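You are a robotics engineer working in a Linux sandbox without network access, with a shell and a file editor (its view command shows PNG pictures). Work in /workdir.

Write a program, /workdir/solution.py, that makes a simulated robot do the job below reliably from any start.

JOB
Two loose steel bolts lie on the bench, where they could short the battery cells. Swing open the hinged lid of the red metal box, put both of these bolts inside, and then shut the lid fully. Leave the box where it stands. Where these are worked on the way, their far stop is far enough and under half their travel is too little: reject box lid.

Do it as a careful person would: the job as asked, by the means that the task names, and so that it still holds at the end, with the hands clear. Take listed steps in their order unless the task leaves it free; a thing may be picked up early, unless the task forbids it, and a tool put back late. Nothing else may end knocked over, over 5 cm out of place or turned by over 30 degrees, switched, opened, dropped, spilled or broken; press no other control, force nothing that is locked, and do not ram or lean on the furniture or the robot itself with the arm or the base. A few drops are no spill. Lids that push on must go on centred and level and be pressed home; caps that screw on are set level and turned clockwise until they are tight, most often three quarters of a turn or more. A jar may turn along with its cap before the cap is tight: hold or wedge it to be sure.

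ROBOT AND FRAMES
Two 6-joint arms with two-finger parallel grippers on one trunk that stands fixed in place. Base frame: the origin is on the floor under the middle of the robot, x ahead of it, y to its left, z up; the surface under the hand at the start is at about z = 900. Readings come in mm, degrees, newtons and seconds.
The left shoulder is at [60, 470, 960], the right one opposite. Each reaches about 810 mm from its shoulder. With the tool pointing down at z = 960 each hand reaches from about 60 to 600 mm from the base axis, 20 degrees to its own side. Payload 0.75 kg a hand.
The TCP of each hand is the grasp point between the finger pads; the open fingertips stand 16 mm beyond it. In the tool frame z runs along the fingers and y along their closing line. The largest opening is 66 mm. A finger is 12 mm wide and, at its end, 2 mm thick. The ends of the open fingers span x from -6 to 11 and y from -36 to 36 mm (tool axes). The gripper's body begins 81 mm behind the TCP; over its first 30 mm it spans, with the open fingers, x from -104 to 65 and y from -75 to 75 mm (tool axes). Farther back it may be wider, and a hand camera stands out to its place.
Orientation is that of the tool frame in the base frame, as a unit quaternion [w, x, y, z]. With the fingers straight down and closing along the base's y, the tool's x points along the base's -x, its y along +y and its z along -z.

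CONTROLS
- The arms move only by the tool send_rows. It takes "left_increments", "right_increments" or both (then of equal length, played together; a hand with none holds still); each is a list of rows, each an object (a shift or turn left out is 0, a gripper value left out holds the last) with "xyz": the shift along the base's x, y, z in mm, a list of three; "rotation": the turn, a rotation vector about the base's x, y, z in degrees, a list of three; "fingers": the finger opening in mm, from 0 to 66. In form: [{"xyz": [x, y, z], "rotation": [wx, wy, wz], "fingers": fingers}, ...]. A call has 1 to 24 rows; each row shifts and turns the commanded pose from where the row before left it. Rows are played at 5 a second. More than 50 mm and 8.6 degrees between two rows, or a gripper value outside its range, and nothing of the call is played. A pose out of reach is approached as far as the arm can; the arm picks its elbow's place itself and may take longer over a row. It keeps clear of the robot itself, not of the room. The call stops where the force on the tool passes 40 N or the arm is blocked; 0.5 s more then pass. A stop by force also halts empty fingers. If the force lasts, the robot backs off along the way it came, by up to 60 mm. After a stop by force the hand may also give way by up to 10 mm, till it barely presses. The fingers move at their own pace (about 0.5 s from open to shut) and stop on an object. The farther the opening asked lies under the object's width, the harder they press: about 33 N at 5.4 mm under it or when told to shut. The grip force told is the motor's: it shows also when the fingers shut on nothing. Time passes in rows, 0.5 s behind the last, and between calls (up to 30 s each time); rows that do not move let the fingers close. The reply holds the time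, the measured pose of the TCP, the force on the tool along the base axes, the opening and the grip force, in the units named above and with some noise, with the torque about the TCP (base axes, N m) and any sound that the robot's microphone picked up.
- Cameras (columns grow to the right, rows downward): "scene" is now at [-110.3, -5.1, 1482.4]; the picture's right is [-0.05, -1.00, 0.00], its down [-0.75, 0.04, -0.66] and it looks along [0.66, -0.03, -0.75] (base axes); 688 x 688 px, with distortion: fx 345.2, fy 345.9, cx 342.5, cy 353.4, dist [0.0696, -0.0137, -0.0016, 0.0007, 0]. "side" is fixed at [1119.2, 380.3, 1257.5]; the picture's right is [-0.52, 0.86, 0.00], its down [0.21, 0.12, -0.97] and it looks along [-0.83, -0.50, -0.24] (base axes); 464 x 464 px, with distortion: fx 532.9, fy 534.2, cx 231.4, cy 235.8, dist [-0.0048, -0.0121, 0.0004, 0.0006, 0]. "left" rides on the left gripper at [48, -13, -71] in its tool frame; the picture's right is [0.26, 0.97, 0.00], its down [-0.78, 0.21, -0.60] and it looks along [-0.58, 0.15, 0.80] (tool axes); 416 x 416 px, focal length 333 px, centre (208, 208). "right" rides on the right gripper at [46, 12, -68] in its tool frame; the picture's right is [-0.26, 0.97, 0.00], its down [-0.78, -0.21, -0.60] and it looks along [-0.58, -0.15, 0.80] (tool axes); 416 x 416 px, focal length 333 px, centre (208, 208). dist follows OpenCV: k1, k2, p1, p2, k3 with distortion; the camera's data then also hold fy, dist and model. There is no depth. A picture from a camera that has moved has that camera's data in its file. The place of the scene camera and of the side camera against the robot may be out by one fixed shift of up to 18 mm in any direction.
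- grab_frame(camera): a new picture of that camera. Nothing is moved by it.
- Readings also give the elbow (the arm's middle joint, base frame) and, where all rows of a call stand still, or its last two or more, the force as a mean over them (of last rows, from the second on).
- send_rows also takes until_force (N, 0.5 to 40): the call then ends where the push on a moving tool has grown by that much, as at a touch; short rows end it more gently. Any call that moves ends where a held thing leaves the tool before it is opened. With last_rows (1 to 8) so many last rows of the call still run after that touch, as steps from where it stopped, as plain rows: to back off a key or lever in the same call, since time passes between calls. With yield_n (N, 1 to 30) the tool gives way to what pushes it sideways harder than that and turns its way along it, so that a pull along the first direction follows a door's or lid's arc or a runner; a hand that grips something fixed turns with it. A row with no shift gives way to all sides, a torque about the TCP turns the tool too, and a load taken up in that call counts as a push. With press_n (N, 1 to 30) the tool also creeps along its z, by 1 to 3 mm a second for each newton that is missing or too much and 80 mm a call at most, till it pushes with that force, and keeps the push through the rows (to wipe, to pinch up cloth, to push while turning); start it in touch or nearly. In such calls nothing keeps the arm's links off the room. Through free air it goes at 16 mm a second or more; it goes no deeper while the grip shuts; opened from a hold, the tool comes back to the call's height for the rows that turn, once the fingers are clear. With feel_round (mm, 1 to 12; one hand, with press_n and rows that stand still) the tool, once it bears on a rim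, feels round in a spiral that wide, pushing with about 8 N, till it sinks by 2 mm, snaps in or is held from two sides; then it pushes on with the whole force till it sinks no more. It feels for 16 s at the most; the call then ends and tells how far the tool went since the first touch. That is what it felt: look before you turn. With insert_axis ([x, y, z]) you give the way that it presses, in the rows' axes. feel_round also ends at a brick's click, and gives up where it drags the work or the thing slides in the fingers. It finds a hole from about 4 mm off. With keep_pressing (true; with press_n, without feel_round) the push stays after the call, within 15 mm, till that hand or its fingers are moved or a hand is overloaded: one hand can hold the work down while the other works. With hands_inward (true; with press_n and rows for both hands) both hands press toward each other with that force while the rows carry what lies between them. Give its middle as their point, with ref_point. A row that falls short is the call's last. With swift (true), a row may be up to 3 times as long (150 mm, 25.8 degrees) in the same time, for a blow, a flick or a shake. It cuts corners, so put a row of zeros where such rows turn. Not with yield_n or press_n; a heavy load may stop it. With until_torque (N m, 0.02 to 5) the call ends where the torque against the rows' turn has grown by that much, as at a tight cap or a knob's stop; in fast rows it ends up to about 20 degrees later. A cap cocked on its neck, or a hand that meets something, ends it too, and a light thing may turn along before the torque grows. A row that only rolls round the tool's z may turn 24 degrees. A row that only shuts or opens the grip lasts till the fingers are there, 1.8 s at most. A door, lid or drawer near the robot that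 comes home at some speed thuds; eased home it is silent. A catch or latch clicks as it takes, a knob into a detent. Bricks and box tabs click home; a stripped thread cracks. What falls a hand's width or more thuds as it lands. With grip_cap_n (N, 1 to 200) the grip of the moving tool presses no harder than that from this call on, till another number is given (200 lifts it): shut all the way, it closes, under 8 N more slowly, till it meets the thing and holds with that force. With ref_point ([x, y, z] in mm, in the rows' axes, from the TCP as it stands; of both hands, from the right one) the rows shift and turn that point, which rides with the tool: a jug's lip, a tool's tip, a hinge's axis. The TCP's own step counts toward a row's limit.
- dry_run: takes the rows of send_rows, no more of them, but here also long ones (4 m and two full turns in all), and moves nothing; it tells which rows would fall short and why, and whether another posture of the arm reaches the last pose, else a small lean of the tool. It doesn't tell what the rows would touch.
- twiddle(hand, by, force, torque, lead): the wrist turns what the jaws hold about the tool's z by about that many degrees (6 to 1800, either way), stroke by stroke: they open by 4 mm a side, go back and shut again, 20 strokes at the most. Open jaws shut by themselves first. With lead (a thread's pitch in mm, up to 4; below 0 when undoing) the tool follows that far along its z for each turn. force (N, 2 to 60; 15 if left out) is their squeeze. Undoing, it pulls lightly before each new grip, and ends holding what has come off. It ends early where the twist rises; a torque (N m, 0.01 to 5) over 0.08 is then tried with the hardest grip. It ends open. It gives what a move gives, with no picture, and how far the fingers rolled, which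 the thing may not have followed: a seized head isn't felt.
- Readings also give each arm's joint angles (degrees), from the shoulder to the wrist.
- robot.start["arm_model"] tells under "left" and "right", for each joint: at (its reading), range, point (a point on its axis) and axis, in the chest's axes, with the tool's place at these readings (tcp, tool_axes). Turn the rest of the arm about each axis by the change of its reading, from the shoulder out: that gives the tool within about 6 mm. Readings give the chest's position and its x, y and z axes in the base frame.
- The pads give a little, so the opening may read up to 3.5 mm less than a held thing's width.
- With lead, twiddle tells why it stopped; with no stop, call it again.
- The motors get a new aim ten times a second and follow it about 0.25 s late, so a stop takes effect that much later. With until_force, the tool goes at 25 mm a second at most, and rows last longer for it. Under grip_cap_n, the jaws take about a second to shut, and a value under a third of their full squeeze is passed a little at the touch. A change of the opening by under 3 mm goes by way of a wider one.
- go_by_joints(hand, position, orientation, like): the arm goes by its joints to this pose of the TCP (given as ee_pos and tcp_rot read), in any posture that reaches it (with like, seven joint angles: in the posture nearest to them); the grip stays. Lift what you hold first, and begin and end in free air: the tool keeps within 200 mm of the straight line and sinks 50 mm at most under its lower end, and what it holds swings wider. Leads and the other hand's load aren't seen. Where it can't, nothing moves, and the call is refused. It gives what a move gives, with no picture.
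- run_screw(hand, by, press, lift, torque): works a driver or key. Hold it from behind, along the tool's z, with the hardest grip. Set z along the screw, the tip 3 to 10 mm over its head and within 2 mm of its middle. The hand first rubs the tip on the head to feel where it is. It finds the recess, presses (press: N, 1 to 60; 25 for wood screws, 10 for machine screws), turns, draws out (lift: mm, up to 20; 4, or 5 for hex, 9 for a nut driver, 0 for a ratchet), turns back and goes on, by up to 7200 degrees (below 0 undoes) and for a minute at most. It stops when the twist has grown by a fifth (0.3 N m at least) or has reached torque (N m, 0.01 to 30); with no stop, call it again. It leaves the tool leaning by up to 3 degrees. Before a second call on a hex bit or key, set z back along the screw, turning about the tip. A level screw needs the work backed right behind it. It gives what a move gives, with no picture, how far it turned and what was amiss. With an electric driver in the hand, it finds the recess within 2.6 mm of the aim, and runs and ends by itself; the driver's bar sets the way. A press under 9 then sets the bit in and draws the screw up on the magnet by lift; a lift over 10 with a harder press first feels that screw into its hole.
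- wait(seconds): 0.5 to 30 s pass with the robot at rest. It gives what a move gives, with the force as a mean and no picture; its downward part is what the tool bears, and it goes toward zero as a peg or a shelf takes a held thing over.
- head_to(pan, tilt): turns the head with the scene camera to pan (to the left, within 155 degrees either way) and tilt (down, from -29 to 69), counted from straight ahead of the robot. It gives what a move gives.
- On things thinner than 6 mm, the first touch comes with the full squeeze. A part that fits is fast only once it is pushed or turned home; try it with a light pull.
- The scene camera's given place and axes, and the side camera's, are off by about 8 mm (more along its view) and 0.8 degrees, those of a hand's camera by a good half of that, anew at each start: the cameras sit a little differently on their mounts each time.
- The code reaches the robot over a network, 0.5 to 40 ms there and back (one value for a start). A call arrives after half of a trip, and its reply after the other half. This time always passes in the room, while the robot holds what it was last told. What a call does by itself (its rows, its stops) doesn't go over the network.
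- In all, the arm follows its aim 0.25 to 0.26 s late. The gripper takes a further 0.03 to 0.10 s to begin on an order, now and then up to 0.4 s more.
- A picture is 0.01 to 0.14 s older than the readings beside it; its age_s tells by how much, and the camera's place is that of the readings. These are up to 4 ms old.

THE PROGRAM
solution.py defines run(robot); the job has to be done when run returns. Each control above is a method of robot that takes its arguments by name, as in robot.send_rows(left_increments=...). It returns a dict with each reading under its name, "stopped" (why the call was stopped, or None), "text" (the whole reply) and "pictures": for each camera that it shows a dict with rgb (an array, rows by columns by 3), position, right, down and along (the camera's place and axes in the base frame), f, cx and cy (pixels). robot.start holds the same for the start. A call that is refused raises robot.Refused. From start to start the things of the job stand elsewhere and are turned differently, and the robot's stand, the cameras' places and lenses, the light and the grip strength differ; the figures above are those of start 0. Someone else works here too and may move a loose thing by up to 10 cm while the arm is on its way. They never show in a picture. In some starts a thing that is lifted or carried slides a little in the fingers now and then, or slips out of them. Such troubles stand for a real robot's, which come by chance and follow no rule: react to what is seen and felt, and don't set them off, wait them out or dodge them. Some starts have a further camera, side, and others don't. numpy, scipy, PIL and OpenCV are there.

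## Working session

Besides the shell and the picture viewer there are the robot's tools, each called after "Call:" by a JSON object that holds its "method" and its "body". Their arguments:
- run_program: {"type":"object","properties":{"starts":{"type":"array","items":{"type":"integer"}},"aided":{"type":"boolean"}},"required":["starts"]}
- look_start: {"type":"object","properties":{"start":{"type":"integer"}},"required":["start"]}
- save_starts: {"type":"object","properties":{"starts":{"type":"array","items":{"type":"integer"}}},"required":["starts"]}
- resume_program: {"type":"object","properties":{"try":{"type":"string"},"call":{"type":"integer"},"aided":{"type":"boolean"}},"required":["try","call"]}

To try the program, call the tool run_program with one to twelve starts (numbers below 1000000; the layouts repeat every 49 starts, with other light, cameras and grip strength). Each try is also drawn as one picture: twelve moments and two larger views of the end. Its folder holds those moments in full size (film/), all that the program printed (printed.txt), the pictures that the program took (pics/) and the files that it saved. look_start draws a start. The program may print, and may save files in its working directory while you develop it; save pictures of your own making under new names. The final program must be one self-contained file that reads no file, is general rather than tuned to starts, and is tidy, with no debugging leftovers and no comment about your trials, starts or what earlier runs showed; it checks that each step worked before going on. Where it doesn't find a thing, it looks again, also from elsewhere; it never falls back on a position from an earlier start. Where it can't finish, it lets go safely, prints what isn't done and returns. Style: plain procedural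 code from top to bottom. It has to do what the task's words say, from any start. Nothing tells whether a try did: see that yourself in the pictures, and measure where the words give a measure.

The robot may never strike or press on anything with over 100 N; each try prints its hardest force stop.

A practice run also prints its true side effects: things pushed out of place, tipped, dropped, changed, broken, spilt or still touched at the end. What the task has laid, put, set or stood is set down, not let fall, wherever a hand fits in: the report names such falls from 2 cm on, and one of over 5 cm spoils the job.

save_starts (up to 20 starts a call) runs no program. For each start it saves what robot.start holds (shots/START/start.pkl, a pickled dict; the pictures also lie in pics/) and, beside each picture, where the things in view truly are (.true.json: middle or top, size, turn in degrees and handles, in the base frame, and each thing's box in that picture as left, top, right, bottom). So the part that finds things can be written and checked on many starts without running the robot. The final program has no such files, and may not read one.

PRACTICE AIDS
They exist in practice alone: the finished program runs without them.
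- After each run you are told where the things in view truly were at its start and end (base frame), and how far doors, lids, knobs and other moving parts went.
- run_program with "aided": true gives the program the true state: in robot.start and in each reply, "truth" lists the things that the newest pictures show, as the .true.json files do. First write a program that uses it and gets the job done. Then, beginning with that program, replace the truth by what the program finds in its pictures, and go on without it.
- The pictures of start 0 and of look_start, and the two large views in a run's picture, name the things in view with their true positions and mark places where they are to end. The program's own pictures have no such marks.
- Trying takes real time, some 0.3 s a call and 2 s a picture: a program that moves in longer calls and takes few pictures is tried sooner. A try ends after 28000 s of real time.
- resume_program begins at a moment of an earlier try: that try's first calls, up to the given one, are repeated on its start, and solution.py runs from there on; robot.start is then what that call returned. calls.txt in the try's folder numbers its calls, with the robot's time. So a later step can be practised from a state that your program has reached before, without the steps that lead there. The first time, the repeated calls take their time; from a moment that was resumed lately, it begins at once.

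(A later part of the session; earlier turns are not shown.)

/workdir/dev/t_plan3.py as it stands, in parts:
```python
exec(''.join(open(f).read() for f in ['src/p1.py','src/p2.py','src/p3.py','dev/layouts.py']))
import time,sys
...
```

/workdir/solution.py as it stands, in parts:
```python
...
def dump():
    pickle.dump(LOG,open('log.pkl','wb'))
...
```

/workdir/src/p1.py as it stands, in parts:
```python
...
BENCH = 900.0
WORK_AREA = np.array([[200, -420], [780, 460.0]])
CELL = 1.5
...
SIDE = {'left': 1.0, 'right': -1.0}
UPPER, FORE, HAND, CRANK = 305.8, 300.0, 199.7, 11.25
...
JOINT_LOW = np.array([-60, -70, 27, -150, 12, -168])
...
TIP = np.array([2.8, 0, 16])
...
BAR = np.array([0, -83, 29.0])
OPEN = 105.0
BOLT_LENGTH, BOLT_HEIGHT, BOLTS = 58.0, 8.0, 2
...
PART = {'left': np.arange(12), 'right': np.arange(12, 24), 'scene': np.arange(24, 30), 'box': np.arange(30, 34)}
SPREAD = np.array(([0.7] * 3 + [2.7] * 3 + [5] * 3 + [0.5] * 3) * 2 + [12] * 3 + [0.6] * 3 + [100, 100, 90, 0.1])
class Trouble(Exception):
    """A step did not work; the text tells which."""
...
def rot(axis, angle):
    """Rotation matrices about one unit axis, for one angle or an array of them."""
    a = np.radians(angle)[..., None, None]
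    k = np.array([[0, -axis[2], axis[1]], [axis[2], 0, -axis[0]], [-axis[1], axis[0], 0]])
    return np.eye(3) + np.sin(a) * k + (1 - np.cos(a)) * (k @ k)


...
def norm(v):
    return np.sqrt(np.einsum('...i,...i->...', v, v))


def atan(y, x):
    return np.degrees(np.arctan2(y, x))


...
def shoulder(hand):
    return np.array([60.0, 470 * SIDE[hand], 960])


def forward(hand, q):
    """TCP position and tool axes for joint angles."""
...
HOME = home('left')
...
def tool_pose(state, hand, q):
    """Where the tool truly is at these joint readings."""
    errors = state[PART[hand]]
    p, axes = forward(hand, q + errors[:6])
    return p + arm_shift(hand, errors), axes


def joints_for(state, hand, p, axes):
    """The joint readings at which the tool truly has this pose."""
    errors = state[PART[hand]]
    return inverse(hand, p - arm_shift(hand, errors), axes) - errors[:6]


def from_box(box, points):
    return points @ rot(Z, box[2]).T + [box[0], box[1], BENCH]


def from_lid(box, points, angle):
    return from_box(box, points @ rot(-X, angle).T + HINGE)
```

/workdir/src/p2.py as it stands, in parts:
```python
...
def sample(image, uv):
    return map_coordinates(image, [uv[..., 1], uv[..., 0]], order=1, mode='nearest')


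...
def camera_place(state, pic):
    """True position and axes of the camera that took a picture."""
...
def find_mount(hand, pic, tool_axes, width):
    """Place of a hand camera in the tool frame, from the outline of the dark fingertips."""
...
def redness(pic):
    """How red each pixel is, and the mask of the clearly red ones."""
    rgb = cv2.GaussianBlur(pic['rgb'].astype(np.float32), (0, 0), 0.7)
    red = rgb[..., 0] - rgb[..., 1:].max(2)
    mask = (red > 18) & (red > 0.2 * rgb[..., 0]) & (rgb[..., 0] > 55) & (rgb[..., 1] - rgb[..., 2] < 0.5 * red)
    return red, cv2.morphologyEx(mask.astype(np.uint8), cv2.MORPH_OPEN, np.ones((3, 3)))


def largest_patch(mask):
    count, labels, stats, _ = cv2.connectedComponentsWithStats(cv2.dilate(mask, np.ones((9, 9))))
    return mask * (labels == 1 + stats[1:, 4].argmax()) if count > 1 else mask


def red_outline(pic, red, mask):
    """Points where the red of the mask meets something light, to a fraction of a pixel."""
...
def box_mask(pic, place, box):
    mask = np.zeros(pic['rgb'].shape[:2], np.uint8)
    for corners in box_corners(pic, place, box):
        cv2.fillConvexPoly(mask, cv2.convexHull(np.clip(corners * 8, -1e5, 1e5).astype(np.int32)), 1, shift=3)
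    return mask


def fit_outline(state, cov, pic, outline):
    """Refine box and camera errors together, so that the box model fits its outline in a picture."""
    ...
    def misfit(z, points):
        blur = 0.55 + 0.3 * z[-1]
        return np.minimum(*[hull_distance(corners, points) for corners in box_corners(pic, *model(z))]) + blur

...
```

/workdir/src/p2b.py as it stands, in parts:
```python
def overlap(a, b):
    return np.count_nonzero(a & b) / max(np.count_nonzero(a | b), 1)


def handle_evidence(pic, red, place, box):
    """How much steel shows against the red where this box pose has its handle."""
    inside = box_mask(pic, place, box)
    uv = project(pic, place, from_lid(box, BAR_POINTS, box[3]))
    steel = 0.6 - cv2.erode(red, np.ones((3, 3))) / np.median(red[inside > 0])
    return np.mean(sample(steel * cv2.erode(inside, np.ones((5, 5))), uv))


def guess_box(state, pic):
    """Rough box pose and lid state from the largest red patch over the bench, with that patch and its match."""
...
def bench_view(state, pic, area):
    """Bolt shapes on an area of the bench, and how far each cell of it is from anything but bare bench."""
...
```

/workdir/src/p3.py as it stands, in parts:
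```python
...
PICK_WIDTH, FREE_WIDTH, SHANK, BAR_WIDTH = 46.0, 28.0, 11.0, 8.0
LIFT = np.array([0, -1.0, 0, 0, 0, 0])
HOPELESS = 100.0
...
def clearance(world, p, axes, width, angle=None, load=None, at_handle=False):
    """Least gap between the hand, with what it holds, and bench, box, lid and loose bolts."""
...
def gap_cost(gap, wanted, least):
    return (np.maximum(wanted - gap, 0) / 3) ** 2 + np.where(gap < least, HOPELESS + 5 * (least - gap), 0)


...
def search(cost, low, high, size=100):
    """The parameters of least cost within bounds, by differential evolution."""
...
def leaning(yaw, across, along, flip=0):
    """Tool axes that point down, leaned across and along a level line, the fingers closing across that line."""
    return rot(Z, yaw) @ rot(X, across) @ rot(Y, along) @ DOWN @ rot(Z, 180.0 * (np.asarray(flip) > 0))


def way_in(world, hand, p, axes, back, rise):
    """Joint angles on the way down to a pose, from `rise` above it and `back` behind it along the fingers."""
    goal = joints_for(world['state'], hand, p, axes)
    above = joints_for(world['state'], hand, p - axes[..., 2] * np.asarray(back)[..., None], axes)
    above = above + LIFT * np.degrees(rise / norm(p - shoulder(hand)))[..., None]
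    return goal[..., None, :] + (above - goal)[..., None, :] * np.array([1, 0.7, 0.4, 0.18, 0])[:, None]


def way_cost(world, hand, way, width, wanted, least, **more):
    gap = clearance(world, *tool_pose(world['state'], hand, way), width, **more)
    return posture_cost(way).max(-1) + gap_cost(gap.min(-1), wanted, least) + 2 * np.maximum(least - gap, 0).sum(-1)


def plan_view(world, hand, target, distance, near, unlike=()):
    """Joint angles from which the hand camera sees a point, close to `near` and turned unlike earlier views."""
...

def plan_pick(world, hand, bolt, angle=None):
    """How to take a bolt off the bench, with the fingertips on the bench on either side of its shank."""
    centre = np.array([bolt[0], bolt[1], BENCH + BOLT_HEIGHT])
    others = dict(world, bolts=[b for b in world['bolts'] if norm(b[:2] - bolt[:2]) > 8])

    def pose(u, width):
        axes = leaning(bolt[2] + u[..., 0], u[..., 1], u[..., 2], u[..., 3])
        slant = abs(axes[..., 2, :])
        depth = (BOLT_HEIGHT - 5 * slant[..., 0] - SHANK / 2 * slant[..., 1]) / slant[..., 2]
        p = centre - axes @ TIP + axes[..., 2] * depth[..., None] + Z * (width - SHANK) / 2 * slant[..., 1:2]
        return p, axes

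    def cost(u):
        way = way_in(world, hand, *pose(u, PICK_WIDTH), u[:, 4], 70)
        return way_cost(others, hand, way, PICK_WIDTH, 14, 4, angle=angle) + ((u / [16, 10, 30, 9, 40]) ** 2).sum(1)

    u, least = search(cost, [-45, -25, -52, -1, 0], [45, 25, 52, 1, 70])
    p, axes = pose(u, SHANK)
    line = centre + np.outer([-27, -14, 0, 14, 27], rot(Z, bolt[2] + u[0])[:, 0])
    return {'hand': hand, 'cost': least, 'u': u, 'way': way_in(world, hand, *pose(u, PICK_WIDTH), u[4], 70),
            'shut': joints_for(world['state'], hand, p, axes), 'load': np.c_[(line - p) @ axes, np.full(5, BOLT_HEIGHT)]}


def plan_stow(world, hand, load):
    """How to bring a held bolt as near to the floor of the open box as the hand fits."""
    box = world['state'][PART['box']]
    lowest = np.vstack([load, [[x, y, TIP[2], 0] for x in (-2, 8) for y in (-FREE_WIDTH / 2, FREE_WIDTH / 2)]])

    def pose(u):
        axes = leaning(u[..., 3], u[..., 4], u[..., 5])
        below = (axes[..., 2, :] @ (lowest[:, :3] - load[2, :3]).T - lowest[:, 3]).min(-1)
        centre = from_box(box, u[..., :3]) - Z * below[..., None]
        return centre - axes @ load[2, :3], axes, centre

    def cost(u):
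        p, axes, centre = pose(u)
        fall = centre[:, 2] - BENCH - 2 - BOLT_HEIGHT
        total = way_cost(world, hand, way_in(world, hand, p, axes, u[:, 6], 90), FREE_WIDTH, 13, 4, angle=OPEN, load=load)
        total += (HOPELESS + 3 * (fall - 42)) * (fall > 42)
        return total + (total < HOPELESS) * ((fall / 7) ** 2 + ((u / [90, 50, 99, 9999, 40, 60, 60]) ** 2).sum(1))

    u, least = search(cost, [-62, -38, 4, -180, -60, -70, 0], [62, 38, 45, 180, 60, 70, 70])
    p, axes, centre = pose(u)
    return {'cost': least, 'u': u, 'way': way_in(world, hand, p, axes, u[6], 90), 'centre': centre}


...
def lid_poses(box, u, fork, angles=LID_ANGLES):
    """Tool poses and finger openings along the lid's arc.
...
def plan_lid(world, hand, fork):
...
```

```bash
cd /workdir && sed -i 's/blur = 0.55 + /blur = 0.7 + /' src/p2.py && python3 - <<'E'
s=open('src/p3.py').read()
s=s.replace("def plan_pick(world, hand, bolt, angle=None):","def plan_pick(world, hand, bolt, tilts=(-52, 52), flips=(-1, 1), angle=None):")
s=s.replace("search(cost, [-45, -25, -52, -1, 0], [45, 25, 52, 1, 70])","search(cost, [-45, -25, tilts[0], flips[0], 0], [45, 25, tilts[1], flips[1], 70], 50)")
s=s.replace("axes = leaning(bolt[2] + u[..., 0], u[..., 1], u[..., 2], u[..., 3])","axes = leaning(bolt[2] + u[..., 0] + 180 * (u[..., 3] > 0), u[..., 1], u[..., 2])")
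a=s.index("def plan_pick"); b=s.index("def plan_stow")
s=s[:a]+'''def pinch_position(spot, axes, width):
    """TCP position at which the fingers stand round a shank lying at a spot, the lower tip on the bench."""
    slant = abs(axes[..., 2, :])
    depth = (BOLT_HEIGHT - 5 * slant[..., :1] - SHANK / 2 * slant[..., 1:2]) / slant[..., 2:]
    height = BENCH + BOLT_HEIGHT + (width - SHANK) / 2 * slant[..., 1:2]
    return spot[..., :2] @ np.eye(2, 3) + Z * height - axes @ TIP + axes[..., 2] * depth


def without(bolts, bolt):
    return [other for other in bolts if norm(other[:2] - bolt[:2]) > 8]


def plan_pick(world, hand, bolt, tilts=(-52, 52), flips=(-1, 1), angle=None):
    """How to take a bolt by its shank. The fingers may meet it askew; shutting turns it square to them."""
    others = dict(world, bolts=without(world['bolts'], bolt))
    spot = bolt[:2] - 3 * rot(Z, bolt[2])[:2, 0]

    def tool_axes(u):
        return leaning(bolt[2] + u[..., 0] + 180 * (u[..., 3] > 0), u[..., 1], u[..., 2])

    def way(u):
        return way_in(world, hand, pinch_position(spot, tool_axes(u), PICK_WIDTH), tool_axes(u), u[..., 4], 70)

    def cost(u):
        return way_cost(others, hand, way(u), PICK_WIDTH, 14, 3, angle=angle) + ((u / [16, 10, 30, 9, 40]) ** 2).sum(1)

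    u, least = search(cost, [-45, -25, tilts[0], flips[0], 0], [45, 25, tilts[1], flips[1], 70], 50)
    p, axes = pinch_position(spot, tool_axes(u), SHANK), tool_axes(u)
    line = np.r_[spot, BENCH + BOLT_HEIGHT] + np.outer([-22, -10, 3, 16, 28], rot(Z, bolt[2] + u[0])[:, 0])
    return {'hand': hand, 'cost': least, 'tilt': u[2], 'flip': u[3], 'u': u, 'way': way(u),
            'shut': joints_for(world['state'], hand, p, axes), 'load': np.c_[(line - p) @ axes, [6, 6, 6, 6, 9]]}


def plan_set_down(world, pick, taker):
    """Where and how to lay a held bolt on bare bench, in easy reach of the taker and clear of the open lid."""
    hand, box = pick['hand'], world['state'][PART['box']]
    crowd = np.array([box[:2], from_lid(box, BAR, OPEN)[:2]] + [bolt[:2] for bolt in world['bolts']])

    def way(u):
        axes = leaning(u[..., 2], u[..., 3], pick['tilt'])
        return way_in(world, hand, pinch_position(u, axes, SHANK), axes, 0, 70)

    def cost(u):
        out = u[:, :2] - shoulder(taker)[:2]
        askew = np.sin(np.radians(atan(out[:, 1], out[:, 0]) - u[:, 2]))
        room = sample(world['room'], (u[:, :2] - WORK_AREA[0]) / CELL)
        total = way_cost(world, hand, way(u), FREE_WIDTH, 14, 3, load=pick['load']) + (u[:, 3] / 8) ** 2
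        total += (np.maximum(norm(out) + 70 * abs(askew) - 570, 0) / 20) ** 2 + 2 * askew ** 2 + gap_cost(room / 5, 16, 8)
        return total + ((np.maximum([190, 160] + [90] * len(world['bolts']) - norm(u[:, None, :2] - crowd), 0) / 20) ** 2).sum(1)

    u, least = search(cost, [*WORK_AREA[0], -180, -20], [*WORK_AREA[1], 180, 20])
    return {'cost': least, 'way': way(u), 'bolt': u[:3]}


'''+s[b:]
open('src/p3.py','w').write(s)
E
cat > src/p4.py <<'E'

# ---------------------------------------------------------------- moving

# How far each joint trails its command while it moves.
DRAG = np.array([0.17, 1.13, 0.35, 0.22, 0.21, 0.19])
FAST, SLOW, GENTLE = 32.0, 10.0, 5.0


def sag(q):
    """How far the weight of the arm bends each joint."""
    upper, fore = np.sin(np.radians(q[1] + CRANK)), np.sin(np.radians(q[1] + q[2]))
    return np.array([0, 1.27 * upper + 2.69 * fore - 2.0, 1.38 * fore - 0.98, 0, 0.06, 0])


def joints(world, hand):
    return np.delete(world['reading'][hand + '_joint angles'], 2)


def opening(world, hand):
    return world['reading'][hand + '_width']


def anchor(world, hand, q):
    """Go to joint angles by an absolute order, so that the commanded pose is known."""
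    target = q - sag(q)
    p, axes = forward(hand, target)
    quaternion = np.roll(Rotation.from_matrix(axes).as_quat(), 1)
    for _ in range(4):
        world['reading'] = world['robot'].go_by_joints(hand=hand, position=p.tolist(), orientation=quaternion.tolist(),
                                                       like=np.insert(target, 2, 0).tolist())
        if not world['reading']['stopped']:
            break
    world[hand].update(command=(p, axes), aim=joints(world, hand), sense=np.zeros(6))


def play(world, hand, path, widths):
    """Send joint angles as rows, allowing for sag and drag. Gives the reason if the arm was stopped."""
    arm, rows = world[hand], []
    reached = path[0]
    for q, ahead, width in zip(path, np.vstack([path[1:], path[-1:]]), widths):
        arm['sense'] = np.where(abs(ahead - reached) > 0.12, np.sign(ahead - reached), arm['sense'])
        reached = np.where((ahead - reached) * arm['sense'] > 0, ahead, reached)
        p, axes = forward(hand, q - sag(q) + DRAG * arm['sense'] + arm['trim'])
        shift = p - arm['command'][0]
        spin = Rotation.from_matrix(axes @ arm['command'][1].T).as_rotvec(degrees=True)
        parts = int(max(norm(shift) / 49, norm(spin) / 8.5)) + 1
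        if abs(width - arm['width']) > 3.2:
            arm['width'] = float(width)
        rows += [{'xyz': (shift / parts).tolist(), 'rotation': (spin / parts).tolist(), 'fingers': arm['width']}] * parts
        arm.update(command=(p, axes), aim=q)
    for first in range(0, len(rows), 24):
        world['reading'] = world['robot'].send_rows(**{hand + '_increments': rows[first:first + 24]})
        stopped = world['reading']['stopped'] or ('out of reach' in world['reading']['text'] and 'out of reach')
        if stopped:
            anchor(world, hand, joints(world, hand))
            return stopped
    return None


def move(world, hand, way, pace, widths=None):
    """Move through joint angles at a pace in mm a row. A stop by force is tried again, more slowly."""
    arm = world[hand]
    way = np.vstack([arm['aim'], way])
    widths = np.r_[arm['width'], np.broadcast_to(arm['width'] if widths is None else widths, len(way) - 1)]
    stuck = 0
    while True:
        lengths = np.maximum(norm(np.diff(forward(hand, way)[0], axis=0)), 4.5 * abs(np.diff(way, axis=0)).max(1))
        marks = np.r_[0, np.cumsum(np.ceil(lengths / pace + 1e-6))]
        path = np.array([np.interp(np.arange(marks[-1] + 1), marks, column) for column in np.c_[way, widths].T]).T
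        stopped = play(world, hand, path[:, :6], path[:, 6])
        if not stopped:
            return
        done = norm(path[:, :6] - arm['aim']).argmin()
        stuck += 1 if done < 3 else 0.25
        if 'force' not in stopped or stuck > 2.5:
            raise Trouble(f'the {hand} arm was stopped: {stopped}')
        rest = path[min(done + 1, len(path) - 1):]
        way, widths, pace = np.vstack([arm['aim'], rest[:, :6]]), np.r_[arm['width'], rest[:, 6]], max(np.min(pace) / 2, 3)


def settle(world, hand):
    """Take up what is left between the aim and the readings."""
    arm = world[hand]
    for _ in range(3):
        aim, now = arm['aim'], joints(world, hand)
        if norm(forward(hand, aim)[0] - forward(hand, now)[0]) < 3:
            return
        arm['trim'] = np.clip(arm['trim'] + (aim - now) * np.where((aim - now) * arm['sense'] > 0, 0.8, 0.4), -0.6, 0.6)
        play(world, hand, np.array([now, aim, aim]), [arm['width']] * 3)


def set_fingers(world, hand, width):
    move(world, hand, [world[hand]['aim']] * 4, SLOW, width)


def travel(world, hand, goal, width=None, load=None):
    """Go to joint angles, raising the arm on the way as far as is needed to pass over things."""
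    start = world[hand]['aim']
    wide = max(world[hand]['width'], width or 0)
    share = np.linspace(0, 1, 30)[:, None]
    gaps = lambda q: clearance(world, *tool_pose(world['state'], hand, q), wide, load=load)
    routes = []
    for first, last in itertools.product(range(0, 41, 5), repeat=2):
        a, b = start + LIFT * first, goal + LIFT * last
        path = np.vstack([start + (a - start) * share[::3], a + (b - a) * share, b + (goal - b) * share[2::3]])
        p = tool_pose(world['state'], hand, path)[0]
        gap = np.minimum(gaps(path), (p[:, 2] - BENCH) / 3)
        wanted = np.minimum(30, np.minimum(gap[0] + 0.7 * norm(path - start), gap[-1] + 0.7 * norm(path - goal)))
        routes.append((20 * np.max(wanted - gap) + first + last + 1e4 * (min(a[1], b[1]) < JOINT_LOW[1]), first, last))
    _, first, last = min(routes)
    world[hand]['trim'] = np.zeros(6)
    move(world, hand, [start + LIFT * first, goal + LIFT * last, goal], FAST, None if width is None else [world[hand]['width'], width, width])


def park(world, hands=SIDE):
    for hand in hands:
        if norm(world[hand]['aim'] - HOME) > 8:
            travel(world, hand, HOME)

E
cat > src/p5.py <<'E'

# ---------------------------------------------------------------- looking

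def picture(world, name):
    pic = dict(world['robot'].grab_frame(camera=name)['pictures'][name], name=name)
    if name in SIDE:
        pic.update(joints=joints(world, name), mount=world['mount'][name])
    return pic


def doubt_box(world, shift, yaw, lid=0.0):
    world['cov'][PART['box'], PART['box']] += np.array([shift, shift, yaw, lid]) ** 2


def refine(world, pic, red, mask):
    """Fit the box to a picture, and keep the result if the fit is good."""
    outline = red_outline(pic, red, mask) if mask.sum() > 300 else []
    if len(outline) < 50:
        return False
    state, cov, quality, _ = fit_outline(world['state'], world['cov'], pic, outline)
    if quality > 0.6:
        world.update(state=state, cov=cov)
    return quality > 0.6


def view(world, hand, target, distance, near, unlike=()):
    """Take a picture of a point with a hand camera."""
    park(world, [other for other in SIDE if other != hand])
    q, cost = plan_view(world, hand, target, distance, near, unlike)
    if cost > HOPELESS:
        raise Trouble(f'the {hand} camera cannot get a view of {np.round(target)}')
    travel(world, hand, q, 66)
    world['reading'] = world['robot'].wait(seconds=0.5)
    return picture(world, hand)


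def view_box(world, hand, near, unlike=()):
    box = world['state'][PART['box']]
    target, distance = (np.array([0, 15, 65]), 290) if box[3] > 50 else (np.array([0, 0, 45]), 260)
    pic = view(world, hand, from_box(box, target), distance, near, unlike)
    red, mask = redness(pic)
    return pic if refine(world, pic, red, largest_patch(mask)) else None


def learn_arm(world, hand):
    """Find how the arm truly stands against its readings, from views of the box in unlike postures."""
    tried = []
    while len(world[hand]['views']) < 4:
        if len(tried) > 2:
            raise Trouble(f'the {hand} camera does not find the box')
        near = world[hand]['aim'] * [1, 1, 1, 0, 1, 0]
        found = view_box(world, hand, near, world[hand]['views'] + tried)
        (world[hand]['views'] if found else tried).append(world[hand]['aim'])


def check_box(world, hand, near):
    """A last look at the box from close to where the hand will work."""
    tried = []
    doubt_box(world, 3, 1)
    while len(tried) < 3:
        pic = view_box(world, hand, near, tried)
        if pic:
            return pic
        tried.append(world[hand]['aim'])
    raise Trouble('the box is not where it was')


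def observe(world):
    """With the arms out of the way, find the box, its lid and the bolts in the scene picture."""
    park(world)
    pic = picture(world, 'scene')
    guess, match, red, mask = guess_box(world['state'], pic)
    box = PART['box']
    if overlap(mask, box_mask(pic, camera_place(world['state'], pic), world['state'][box])) < match - 0.1:
        world['state'][box] = guess
        doubt_box(world, 40, 20)
    if not refine(world, pic, red, mask):
        raise Trouble('the red patch does not look like the box')
    if world['state'][box][3] < 50:
        place = camera_place(world['state'], pic)
        seen = [handle_evidence(pic, red, place, world['state'][box] + [0, 0, half, 0]) for half in (0, 180)]
        world['state'][box[2]] += 180 * (seen[1] > seen[0])
    found, world['room'] = bench_view(world['state'], pic, WORK_AREA)
    world['bolts'] = [bolt for score, bolt in found if score > 0.35][:BOLTS - world['stowed']]


def find_bolt_close(world, hand, bolt, near):
    pic = view(world, hand, np.r_[bolt[:2], BENCH + BOLT_HEIGHT], 190, near)
    found = bench_view(world['state'], pic, [bolt[:2] - 110, bolt[:2] + 110])[0]
    found = [seen for score, seen in found if score > 0.35 and norm(seen[:2] - bolt[:2]) < 35]
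    if not found:
        raise Trouble('a bolt is not where it was')
    found[0][2] += 180 * np.round((bolt[2] - found[0][2]) / 180)
    world['bolts'] = without(world['bolts'], bolt) + found[:1]
    return found[0]


# ---------------------------------------------------------------- the job

def swing_lid(world, goal):
    """Lead the lid all the way to its open stop, or down onto the box."""
    plan = min((plan_lid(world, hand, fork) for hand in SIDE for fork in (False, True)), key=lambda p: p['cost'])
    hand, fork = plan['hand'], plan['fork']
    if plan['cost'] > HOPELESS:
        raise Trouble('the lid is out of reach')
    order = 1 if goal else -1

    def course():
        p, axes, widths = (part[::order] for part in lid_poses(world['state'][PART['box']], plan['u'], fork))
        ends = [way_in(world, hand, p[end], axes[end], 35, 35) for end in (0, -1)]
        return ends[0], joints_for(world['state'], hand, p, axes), widths, ends[1][::-1]

    check_box(world, hand, course()[0][0])
    approach, arc, widths, retreat = course()
    travel(world, hand, approach[0], widths[0] if fork else FREE_WIDTH)
    move(world, hand, approach[1:3], SLOW)
    settle(world, hand)
    move(world, hand, approach[3:], GENTLE)
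    settle(world, hand)
    if not fork:
        set_fingers(world, hand, BAR_WIDTH - 2)
    move(world, hand, arc[1:], GENTLE, widths[1:] if fork else None)
    if not fork:
        set_fingers(world, hand, FREE_WIDTH)
    world['state'][PART['box'][3]] = goal
    doubt_box(world, 12, 6)
    move(world, hand, retreat[1:], SLOW)


def take_bolt(world, pick, bolt):
    hand = pick['hand']
    bolt = find_bolt_close(world, hand, bolt, pick['way'][0])
    pick = plan_pick(world, hand, bolt, np.clip(pick['tilt'] + np.array([-6, 6]), -52, 52), [pick['flip']] * 2)
    if pick['cost'] > HOPELESS:
        raise Trouble('a bolt is out of reach')
    travel(world, hand, pick['way'][0], PICK_WIDTH)
    move(world, hand, pick['way'][1:4], SLOW)
    settle(world, hand)
    touch = -0.5 * LIFT
    move(world, hand, pick['way'][4:] + touch, GENTLE)
    share = np.linspace(0.25, 1, 4)
    move(world, hand, pick['way'][-1] + np.outer(share, pick['shut'] - pick['way'][-1]) + touch, SLOW,
         PICK_WIDTH + share * (SHANK - PICK_WIDTH))
    set_fingers(world, hand, 0)
    world['bolts'] = without(world['bolts'], bolt)
    move(world, hand, pick['way'][-2::-1], SLOW)
    if opening(world, hand) < 4:
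        raise Trouble('the fingers missed the bolt')
    return pick


def let_go(world, hand, way, load):
    travel(world, hand, way[0], load=load)
    move(world, hand, way[1:3], SLOW)
    settle(world, hand)
    move(world, hand, way[3:], GENTLE)
    settle(world, hand)
    held = opening(world, hand) > 4
    set_fingers(world, hand, FREE_WIDTH)
    move(world, hand, way[-2::-1], SLOW)
    if not held:
        raise Trouble('the bolt slipped out')


def best_pick(world, bolt, angle=None):
    """The best way to take a bolt straight into the box, if there is one."""
    best = {'total': HOPELESS}
    others = dict(world, bolts=without(world['bolts'], bolt))
    for tilts in [(-52, 52), (-52, -35), (-35, -18), (18, 35), (35, 52)]:
        for hand in world['stowers']:
            pick = plan_pick(world, hand, bolt, tilts, angle=angle)
            if pick['cost'] + world['stowers'][hand] < best['total'] - 3:
                pick['total'] = pick['cost'] + plan_stow(others, hand, pick['load'])['cost']
                best = min(best, pick, key=lambda p: p['total'])
    return best


def rate_arms(world):
    """How well each arm can bring a bolt into the box."""
    costs = {}
    for hand, tilt in itertools.product(SIDE, (-30, 30)):
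        axes = leaning(0, 0, tilt)
        line = np.outer([-25, -12, 0, 12, 25], X) + Z * (BENCH + BOLT_HEIGHT) - pinch_position(np.zeros(2), axes, SHANK)
        costs[hand] = min(costs.get(hand, np.inf), plan_stow(world, hand, np.c_[line @ axes, [7] * 5])['cost'])
    world['stowers'] = {hand: cost for hand, cost in sorted(costs.items(), key=lambda item: item[1]) if cost < HOPELESS}
    if not world['stowers']:
        raise Trouble('the inside of the box is out of reach')


def shift_bolt(world, bolt):
    """Lay a bolt where the arm that serves the box takes it easily."""
    pick = min((plan_pick(world, hand, bolt) for hand in SIDE), key=lambda p: p['cost'])
    if pick['cost'] > HOPELESS:
        raise Trouble('a bolt is out of reach')
    pick = take_bolt(world, pick, bolt)
    place = plan_set_down(world, pick, next(iter(world['stowers'])))
    let_go(world, pick['hand'], place['way'] if place['cost'] < HOPELESS else pick['way'], pick['load'])
    world['bolts'].append(place['bolt'])


def survey(world):
    observe(world)
    for hand in SIDE:
        learn_arm(world, hand)
    observe(world)
    rate_arms(world)


def open_lid(world):
    for bolt in list(world['bolts']):
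        if min(plan_pick(world, hand, bolt, angle=OPEN)['cost'] for hand in SIDE) > 30:
            shift_bolt(world, bolt)
    swing_lid(world, OPEN)
    observe(world)
    if world['state'][PART['box'][3]] < 50:
        raise Trouble('the lid did not stay open')


def stow_bolts(world):
    while world['stowed'] < BOLTS:
        if not world['bolts']:
            raise Trouble('a bolt is not to be seen')
        pick, bolt = min(((best_pick(world, bolt), bolt) for bolt in world['bolts']), key=lambda pair: pair[0]['total'])
        if pick['total'] > min(min(world['stowers'].values()) + 14, HOPELESS - 1):
            shift_bolt(world, bolt)
        else:
            check_box(world, pick['hand'], plan_stow(world, pick['hand'], pick['load'])['way'][0])
            pick = take_bolt(world, pick, bolt)
            stow = plan_stow(world, pick['hand'], pick['load'])
            let_go(world, pick['hand'], stow['way'] if stow['cost'] < HOPELESS else pick['way'], pick['load'])
            world['stowed'] += stow['cost'] < HOPELESS
            doubt_box(world, 3, 2)
        observe(world)


def shut_lid(world):
    swing_lid(world, 0)
    observe(world)
    if world['state'][PART['box'][3]] > 50:
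        raise Trouble('the lid is still open')


def wake(robot):
    world = {'robot': robot, 'reading': robot.start, 'state': np.zeros(len(SPREAD)), 'cov': np.diag(SPREAD ** 2),
             'mount': {}, 'bolts': [], 'stowed': 0}
    for hand in SIDE:
        world[hand] = {'width': 66.0, 'trim': np.zeros(6), 'views': []}
        axes = forward(hand, joints(world, hand))[1]
        world['mount'][hand] = find_mount(hand, robot.start['pictures'][hand], axes, opening(world, hand))
    for hand in SIDE:
        anchor(world, hand, HOME)
    robot.head_to(pan=0, tilt=48)
    return world


def run(robot):
    world = wake(robot)
    for step in (survey, open_lid, stow_bolts, shut_lid):
        step(world)
E
cat > dev/wrap.py <<'E'

# ================= development wrapper
import pickle, time, traceback
np.set_printoptions(suppress=True, linewidth=220, formatter={'float': lambda x: f'{x:.1f}'})
LOG = []; PICS = []; W = {}; TRUTH = {}; NOTES = []; DETAIL = open('detail.txt', 'w')
def dbg(*a): print(*a, file=DETAIL, flush=True)
def note(*a): NOTES.append(' '.join(map(str, a))); dbg('!!', *a)
def tstr():
    return ' '.join(f"{t['name'][-3:]}{[int(c) for c in t['centre']]}{t.get('now', t.get('yaw')):.0f}" + (f"t{t['tilt']}" if t.get('tilt') else '') if t['name'] != 'reject box lid' else f"lid{t['now']:.0f}"
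                    for t in TRUTH.get('now', []) if t['name'] in ('bolt', 'reject box', 'reject box lid'))
class Spy:
    def __init__(self, robot): self.r = robot; self.start = robot.start; self.Refused = robot.Refused; self.n = 0
    def __getattr__(self, name):
        def call(**kw):
            r = getattr(self.r, name)(**kw); self.n += 1
            if r.get('truth'): TRUTH['now'] = r['truth']
            if r.get('stopped'): note('STOP', self.n, name, r['stopped']); dbg(r['text'])
            for k in r:
                if 'sound' in k and r[k]: note('sound', self.n, r[k])
            return r
        return call
def patch(name, after):
    inner = globals()[name]
    def outer(*a, **k):
        t = time.process_time(); out = inner(*a, **k); after(out, time.process_time() - t, *a, **k); return out
    globals()[name] = outer
def a_play(out, dt, world, hand, path, widths):
    q = joints(world, hand); r = world['reading']; p = tool_pose(world['state'], hand, q)[0]
    LOG.append(dict(h=hand, q=q, aim=path[-1], start=path[0], sense=world[hand]['sense'].copy(), trim=world[hand]['trim'].copy(), stop=out))
    dbg(f"  {world['robot'].n} t{r['time']} {hand[0]} n{len(path)} p{p.round().astype(int)} err{forward(hand, q)[0] - forward(hand, path[-1])[0]} q{q.round().astype(int)} F{np.round(r[hand + '_wrist_force']).astype(int)} w{r[hand + '_width']} g{r[hand + '_grasp_force']}", tstr())
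def a_picture(pic, dt, world, name):
    PICS.append(dict(pic=pic, state=world['state'].copy(), cov=world['cov'].copy(), truth=TRUTH.get('now'), n=world['robot'].n, stowed=world['stowed'],
                     by=[f.name for f in traceback.extract_stack() if f.name not in ('outer', 'a_picture')][-4:]))
def a_fit(out, dt, state, cov, pic, outline):
    PICS[-1]['after'] = out[0]
    dbg('fit', pic['name'], f'q{out[2]:.2f}', 'box', out[0][30:], 'err', out[0][PART[pic['name']]], tstr())
    if out[2] < 0.6: note('badfit', PICS[-1]['n'], pic['name'], round(out[2], 2))
patch('play', a_play); patch('picture', a_picture); patch('fit_outline', a_fit)
patch('wake', lambda out, dt, robot: W.update(w=out))
patch('bench_view', lambda out, dt, state, pic, *a: dbg('bolts', pic['name'], [(round(float(s), 2), b.round().astype(int).tolist()) for s, b in out[0][:4]], tstr()))
for _n in ('plan_lid', 'plan_pick', 'plan_stow'):
    patch(_n, lambda out, dt, world, hand, *a, _n=_n, **k: dbg(_n, hand, out.get('fork', ''), f"{out['cost']:.1f}", out['u'], f'{dt:.1f}s'))
patch('plan_set_down', lambda out, dt, *a: dbg('set_down', f"{out['cost']:.1f}", out['bolt']))
_run = run
def run(robot):
    try: _run(Spy(robot))
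    except Exception: print(traceback.format_exc()[-500:])
    pickle.dump((LOG, PICS), open('log.pkl', 'wb'))
    print('NOTES', '; '.join(NOTES)[:600], f'cpu {time.process_time():.0f}')
E
cat > build.sh <<'E'
cat src/p1.py src/p2.py src/p2b.py src/p3.py src/p4.py src/p5.py > final.py; cat final.py dev/wrap.py > solution.py; python3 -m py_compile solution.py
E
bash build.sh
```

```text
(no output)
```

Call:
{"method": "run_program", "body": {"starts": [1,30], "aided": true}}

```text
start 1: the program ran to its end; ended at 262 s after 108 calls; force stops 0; side effects: none; picture: runs/008_start1/film.png
truly, at the start (base frame, mm): reject box lid middle [355.0, -71.0, 965.0], turned to -0.0 degrees (shut 0.0, open 105.0); bolt middle [467.0, 238.0, 909.0], turned -63.0 degrees; reject box middle [353.0, -72.0, 930.0], turned 119.0 degrees; bolt middle [337.0, 117.0, 909.0], turned -52.0 degrees; cleaning sponge middle [575.0, -265.0, 916.0]
truly, at the end (base frame, mm): reject box lid middle [354.0, -68.0, 965.0], turned to -0.0 degrees (shut 0.0, open 105.0); bolt middle [343.0, -59.0, 911.0], turned -156.0 degrees; reject box middle [351.0, -70.0, 930.0], turned 119.0 degrees; bolt middle [360.0, -70.0, 913.0], turned 26.0 degrees; start button middle [650.0, -503.0, 955.0], slid to -0.0 (shut 0.0, open 4.0); bench scale tare button middle [544.0, -695.0, 919.0], slid to -0.0 (shut 0.0, open 2.0); mode dial middle [660.0, -435.0, 962.0], turned to -0.0 degrees (shut -55.0, open 55.0); cleaning sponge middle [575.0, -265.0, 916.0]; air valve middle [652.0, 600.0, 954.0], turned to 0.0 degrees (shut 90.0, open 0.0); upper bench drawer middle [395.0, 400.0, 745.0], slid to 0.0 (shut 0.0, open 290.0); bench scale middle [630.0, -640.0, 909.0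], turned -90.0 degrees
truly, parts that move: reject box lid turns from 0 (shut) to 105 (open) degrees: -0 at the start, -0 to 105 on the way, -0 at the end; air valve turns from 90 (shut) to 0 (open) degrees: 0 at the start, 0 to 0 on the way, 0 at the end; upper bench drawer slides from 0 (shut) to 290 (open) mm: 0 at the start, 0 to 0 on the way, 0 at the end; start button slides from 0 (shut) to 4 (open) mm: -0 at the start, -0 to -0 on the way, -0 at the end; bench scale tare button slides from 0 (shut) to 2 (open) mm: -0 at the start, -0 to -0 on the way, -0 at the end; mode dial turns from -55 (shut) to 55 (open) degrees: -0 at the start, -0 to -0 on the way, -0 at the end; contact arm turns from 0 (shut) to 108 (open) degrees: 108 at the start, 108 to 108 on the way, 108 at the end; analyser power switch turns from 9 (shut) to -9 (open) degrees: 9 at the start, 9 to 9 on the way, 9 at the end
NOTES  cpu 41

start 30: the program ran to its end; ended at 308 s after 119 calls; force stops 0; side effects: none; picture: runs/008_start30/film.png
truly, at the start (base frame, mm): reject box lid middle [599.0, -174.0, 965.0], turned to -0.0 degrees (shut 0.0, open 105.0); bolt middle [471.0, 43.0, 909.0], turned -36.0 degrees; reject box middle [601.0, -172.0, 930.0], turned -61.0 degrees; bolt middle [420.0, -107.0, 909.0], turned 34.0 degrees; air valve middle [652.0, 450.0, 954.0], turned to 0.0 degrees (shut 90.0, open 0.0); cleaning sponge middle [575.0, -415.0, 916.0]
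truly, at the end (base frame, mm): reject box lid middle [608.0, -168.0, 965.0], turned to -0.0 degrees (shut 0.0, open 105.0); bolt middle [634.0, -172.0, 919.0], turned 138.0 degrees; reject box middle [610.0, -167.0, 930.0], turned -63.0 degrees; bolt middle [610.0, -165.0, 911.0], turned -143.0 degrees; cleaning sponge middle [575.0, -415.0, 916.0]; air valve middle [652.0, 450.0, 954.0], turned to 0.0 degrees (shut 90.0, open 0.0); mode dial middle [660.0, -585.0, 962.0], turned to -0.0 degrees (shut -55.0, open 55.0); contact arm middle [726.0, -500.0, 1075.0], turned to 108.0 degrees (shut 0.0, open 108.0); start button middle [650.0, -653.0, 955.0], slid to -0.0 (shut 0.0, open 4.0)
truly, parts that move: reject box lid turns from 0 (shut) to 105 (open) degrees: -0 at the start, -0 to 105 on the way, -0 at the end; air valve turns from 90 (shut) to 0 (open) degrees: 0 at the start, 0 to 0 on the way, 0 at the end; mode dial turns from -55 (shut) to 55 (open) degrees: -0 at the start, -0 to -0 on the way, -0 at the end; contact arm turns from 0 (shut) to 108 (open) degrees: 108 at the start, 108 to 108 on the way, 108 at the end; start button slides from 0 (shut) to 4 (open) mm: -0 at the start, -0 to -0 on the way, -0 at the end; lift down button slides from 0 (shut) to 4 (open) mm: -0 at the start, -0 to -0 on the way, -0 at the end; lift up button slides from 0 (shut) to 4 (open) mm: -0 at the start, -0 to -0 on the way, -0 at the end; upper bench drawer slides from 0 (shut) to 290 (open) mm: 0 at the start, 0 to 0 on the way, 0 at the end
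NOTES badfit 83 right 0.59 cpu 41
```

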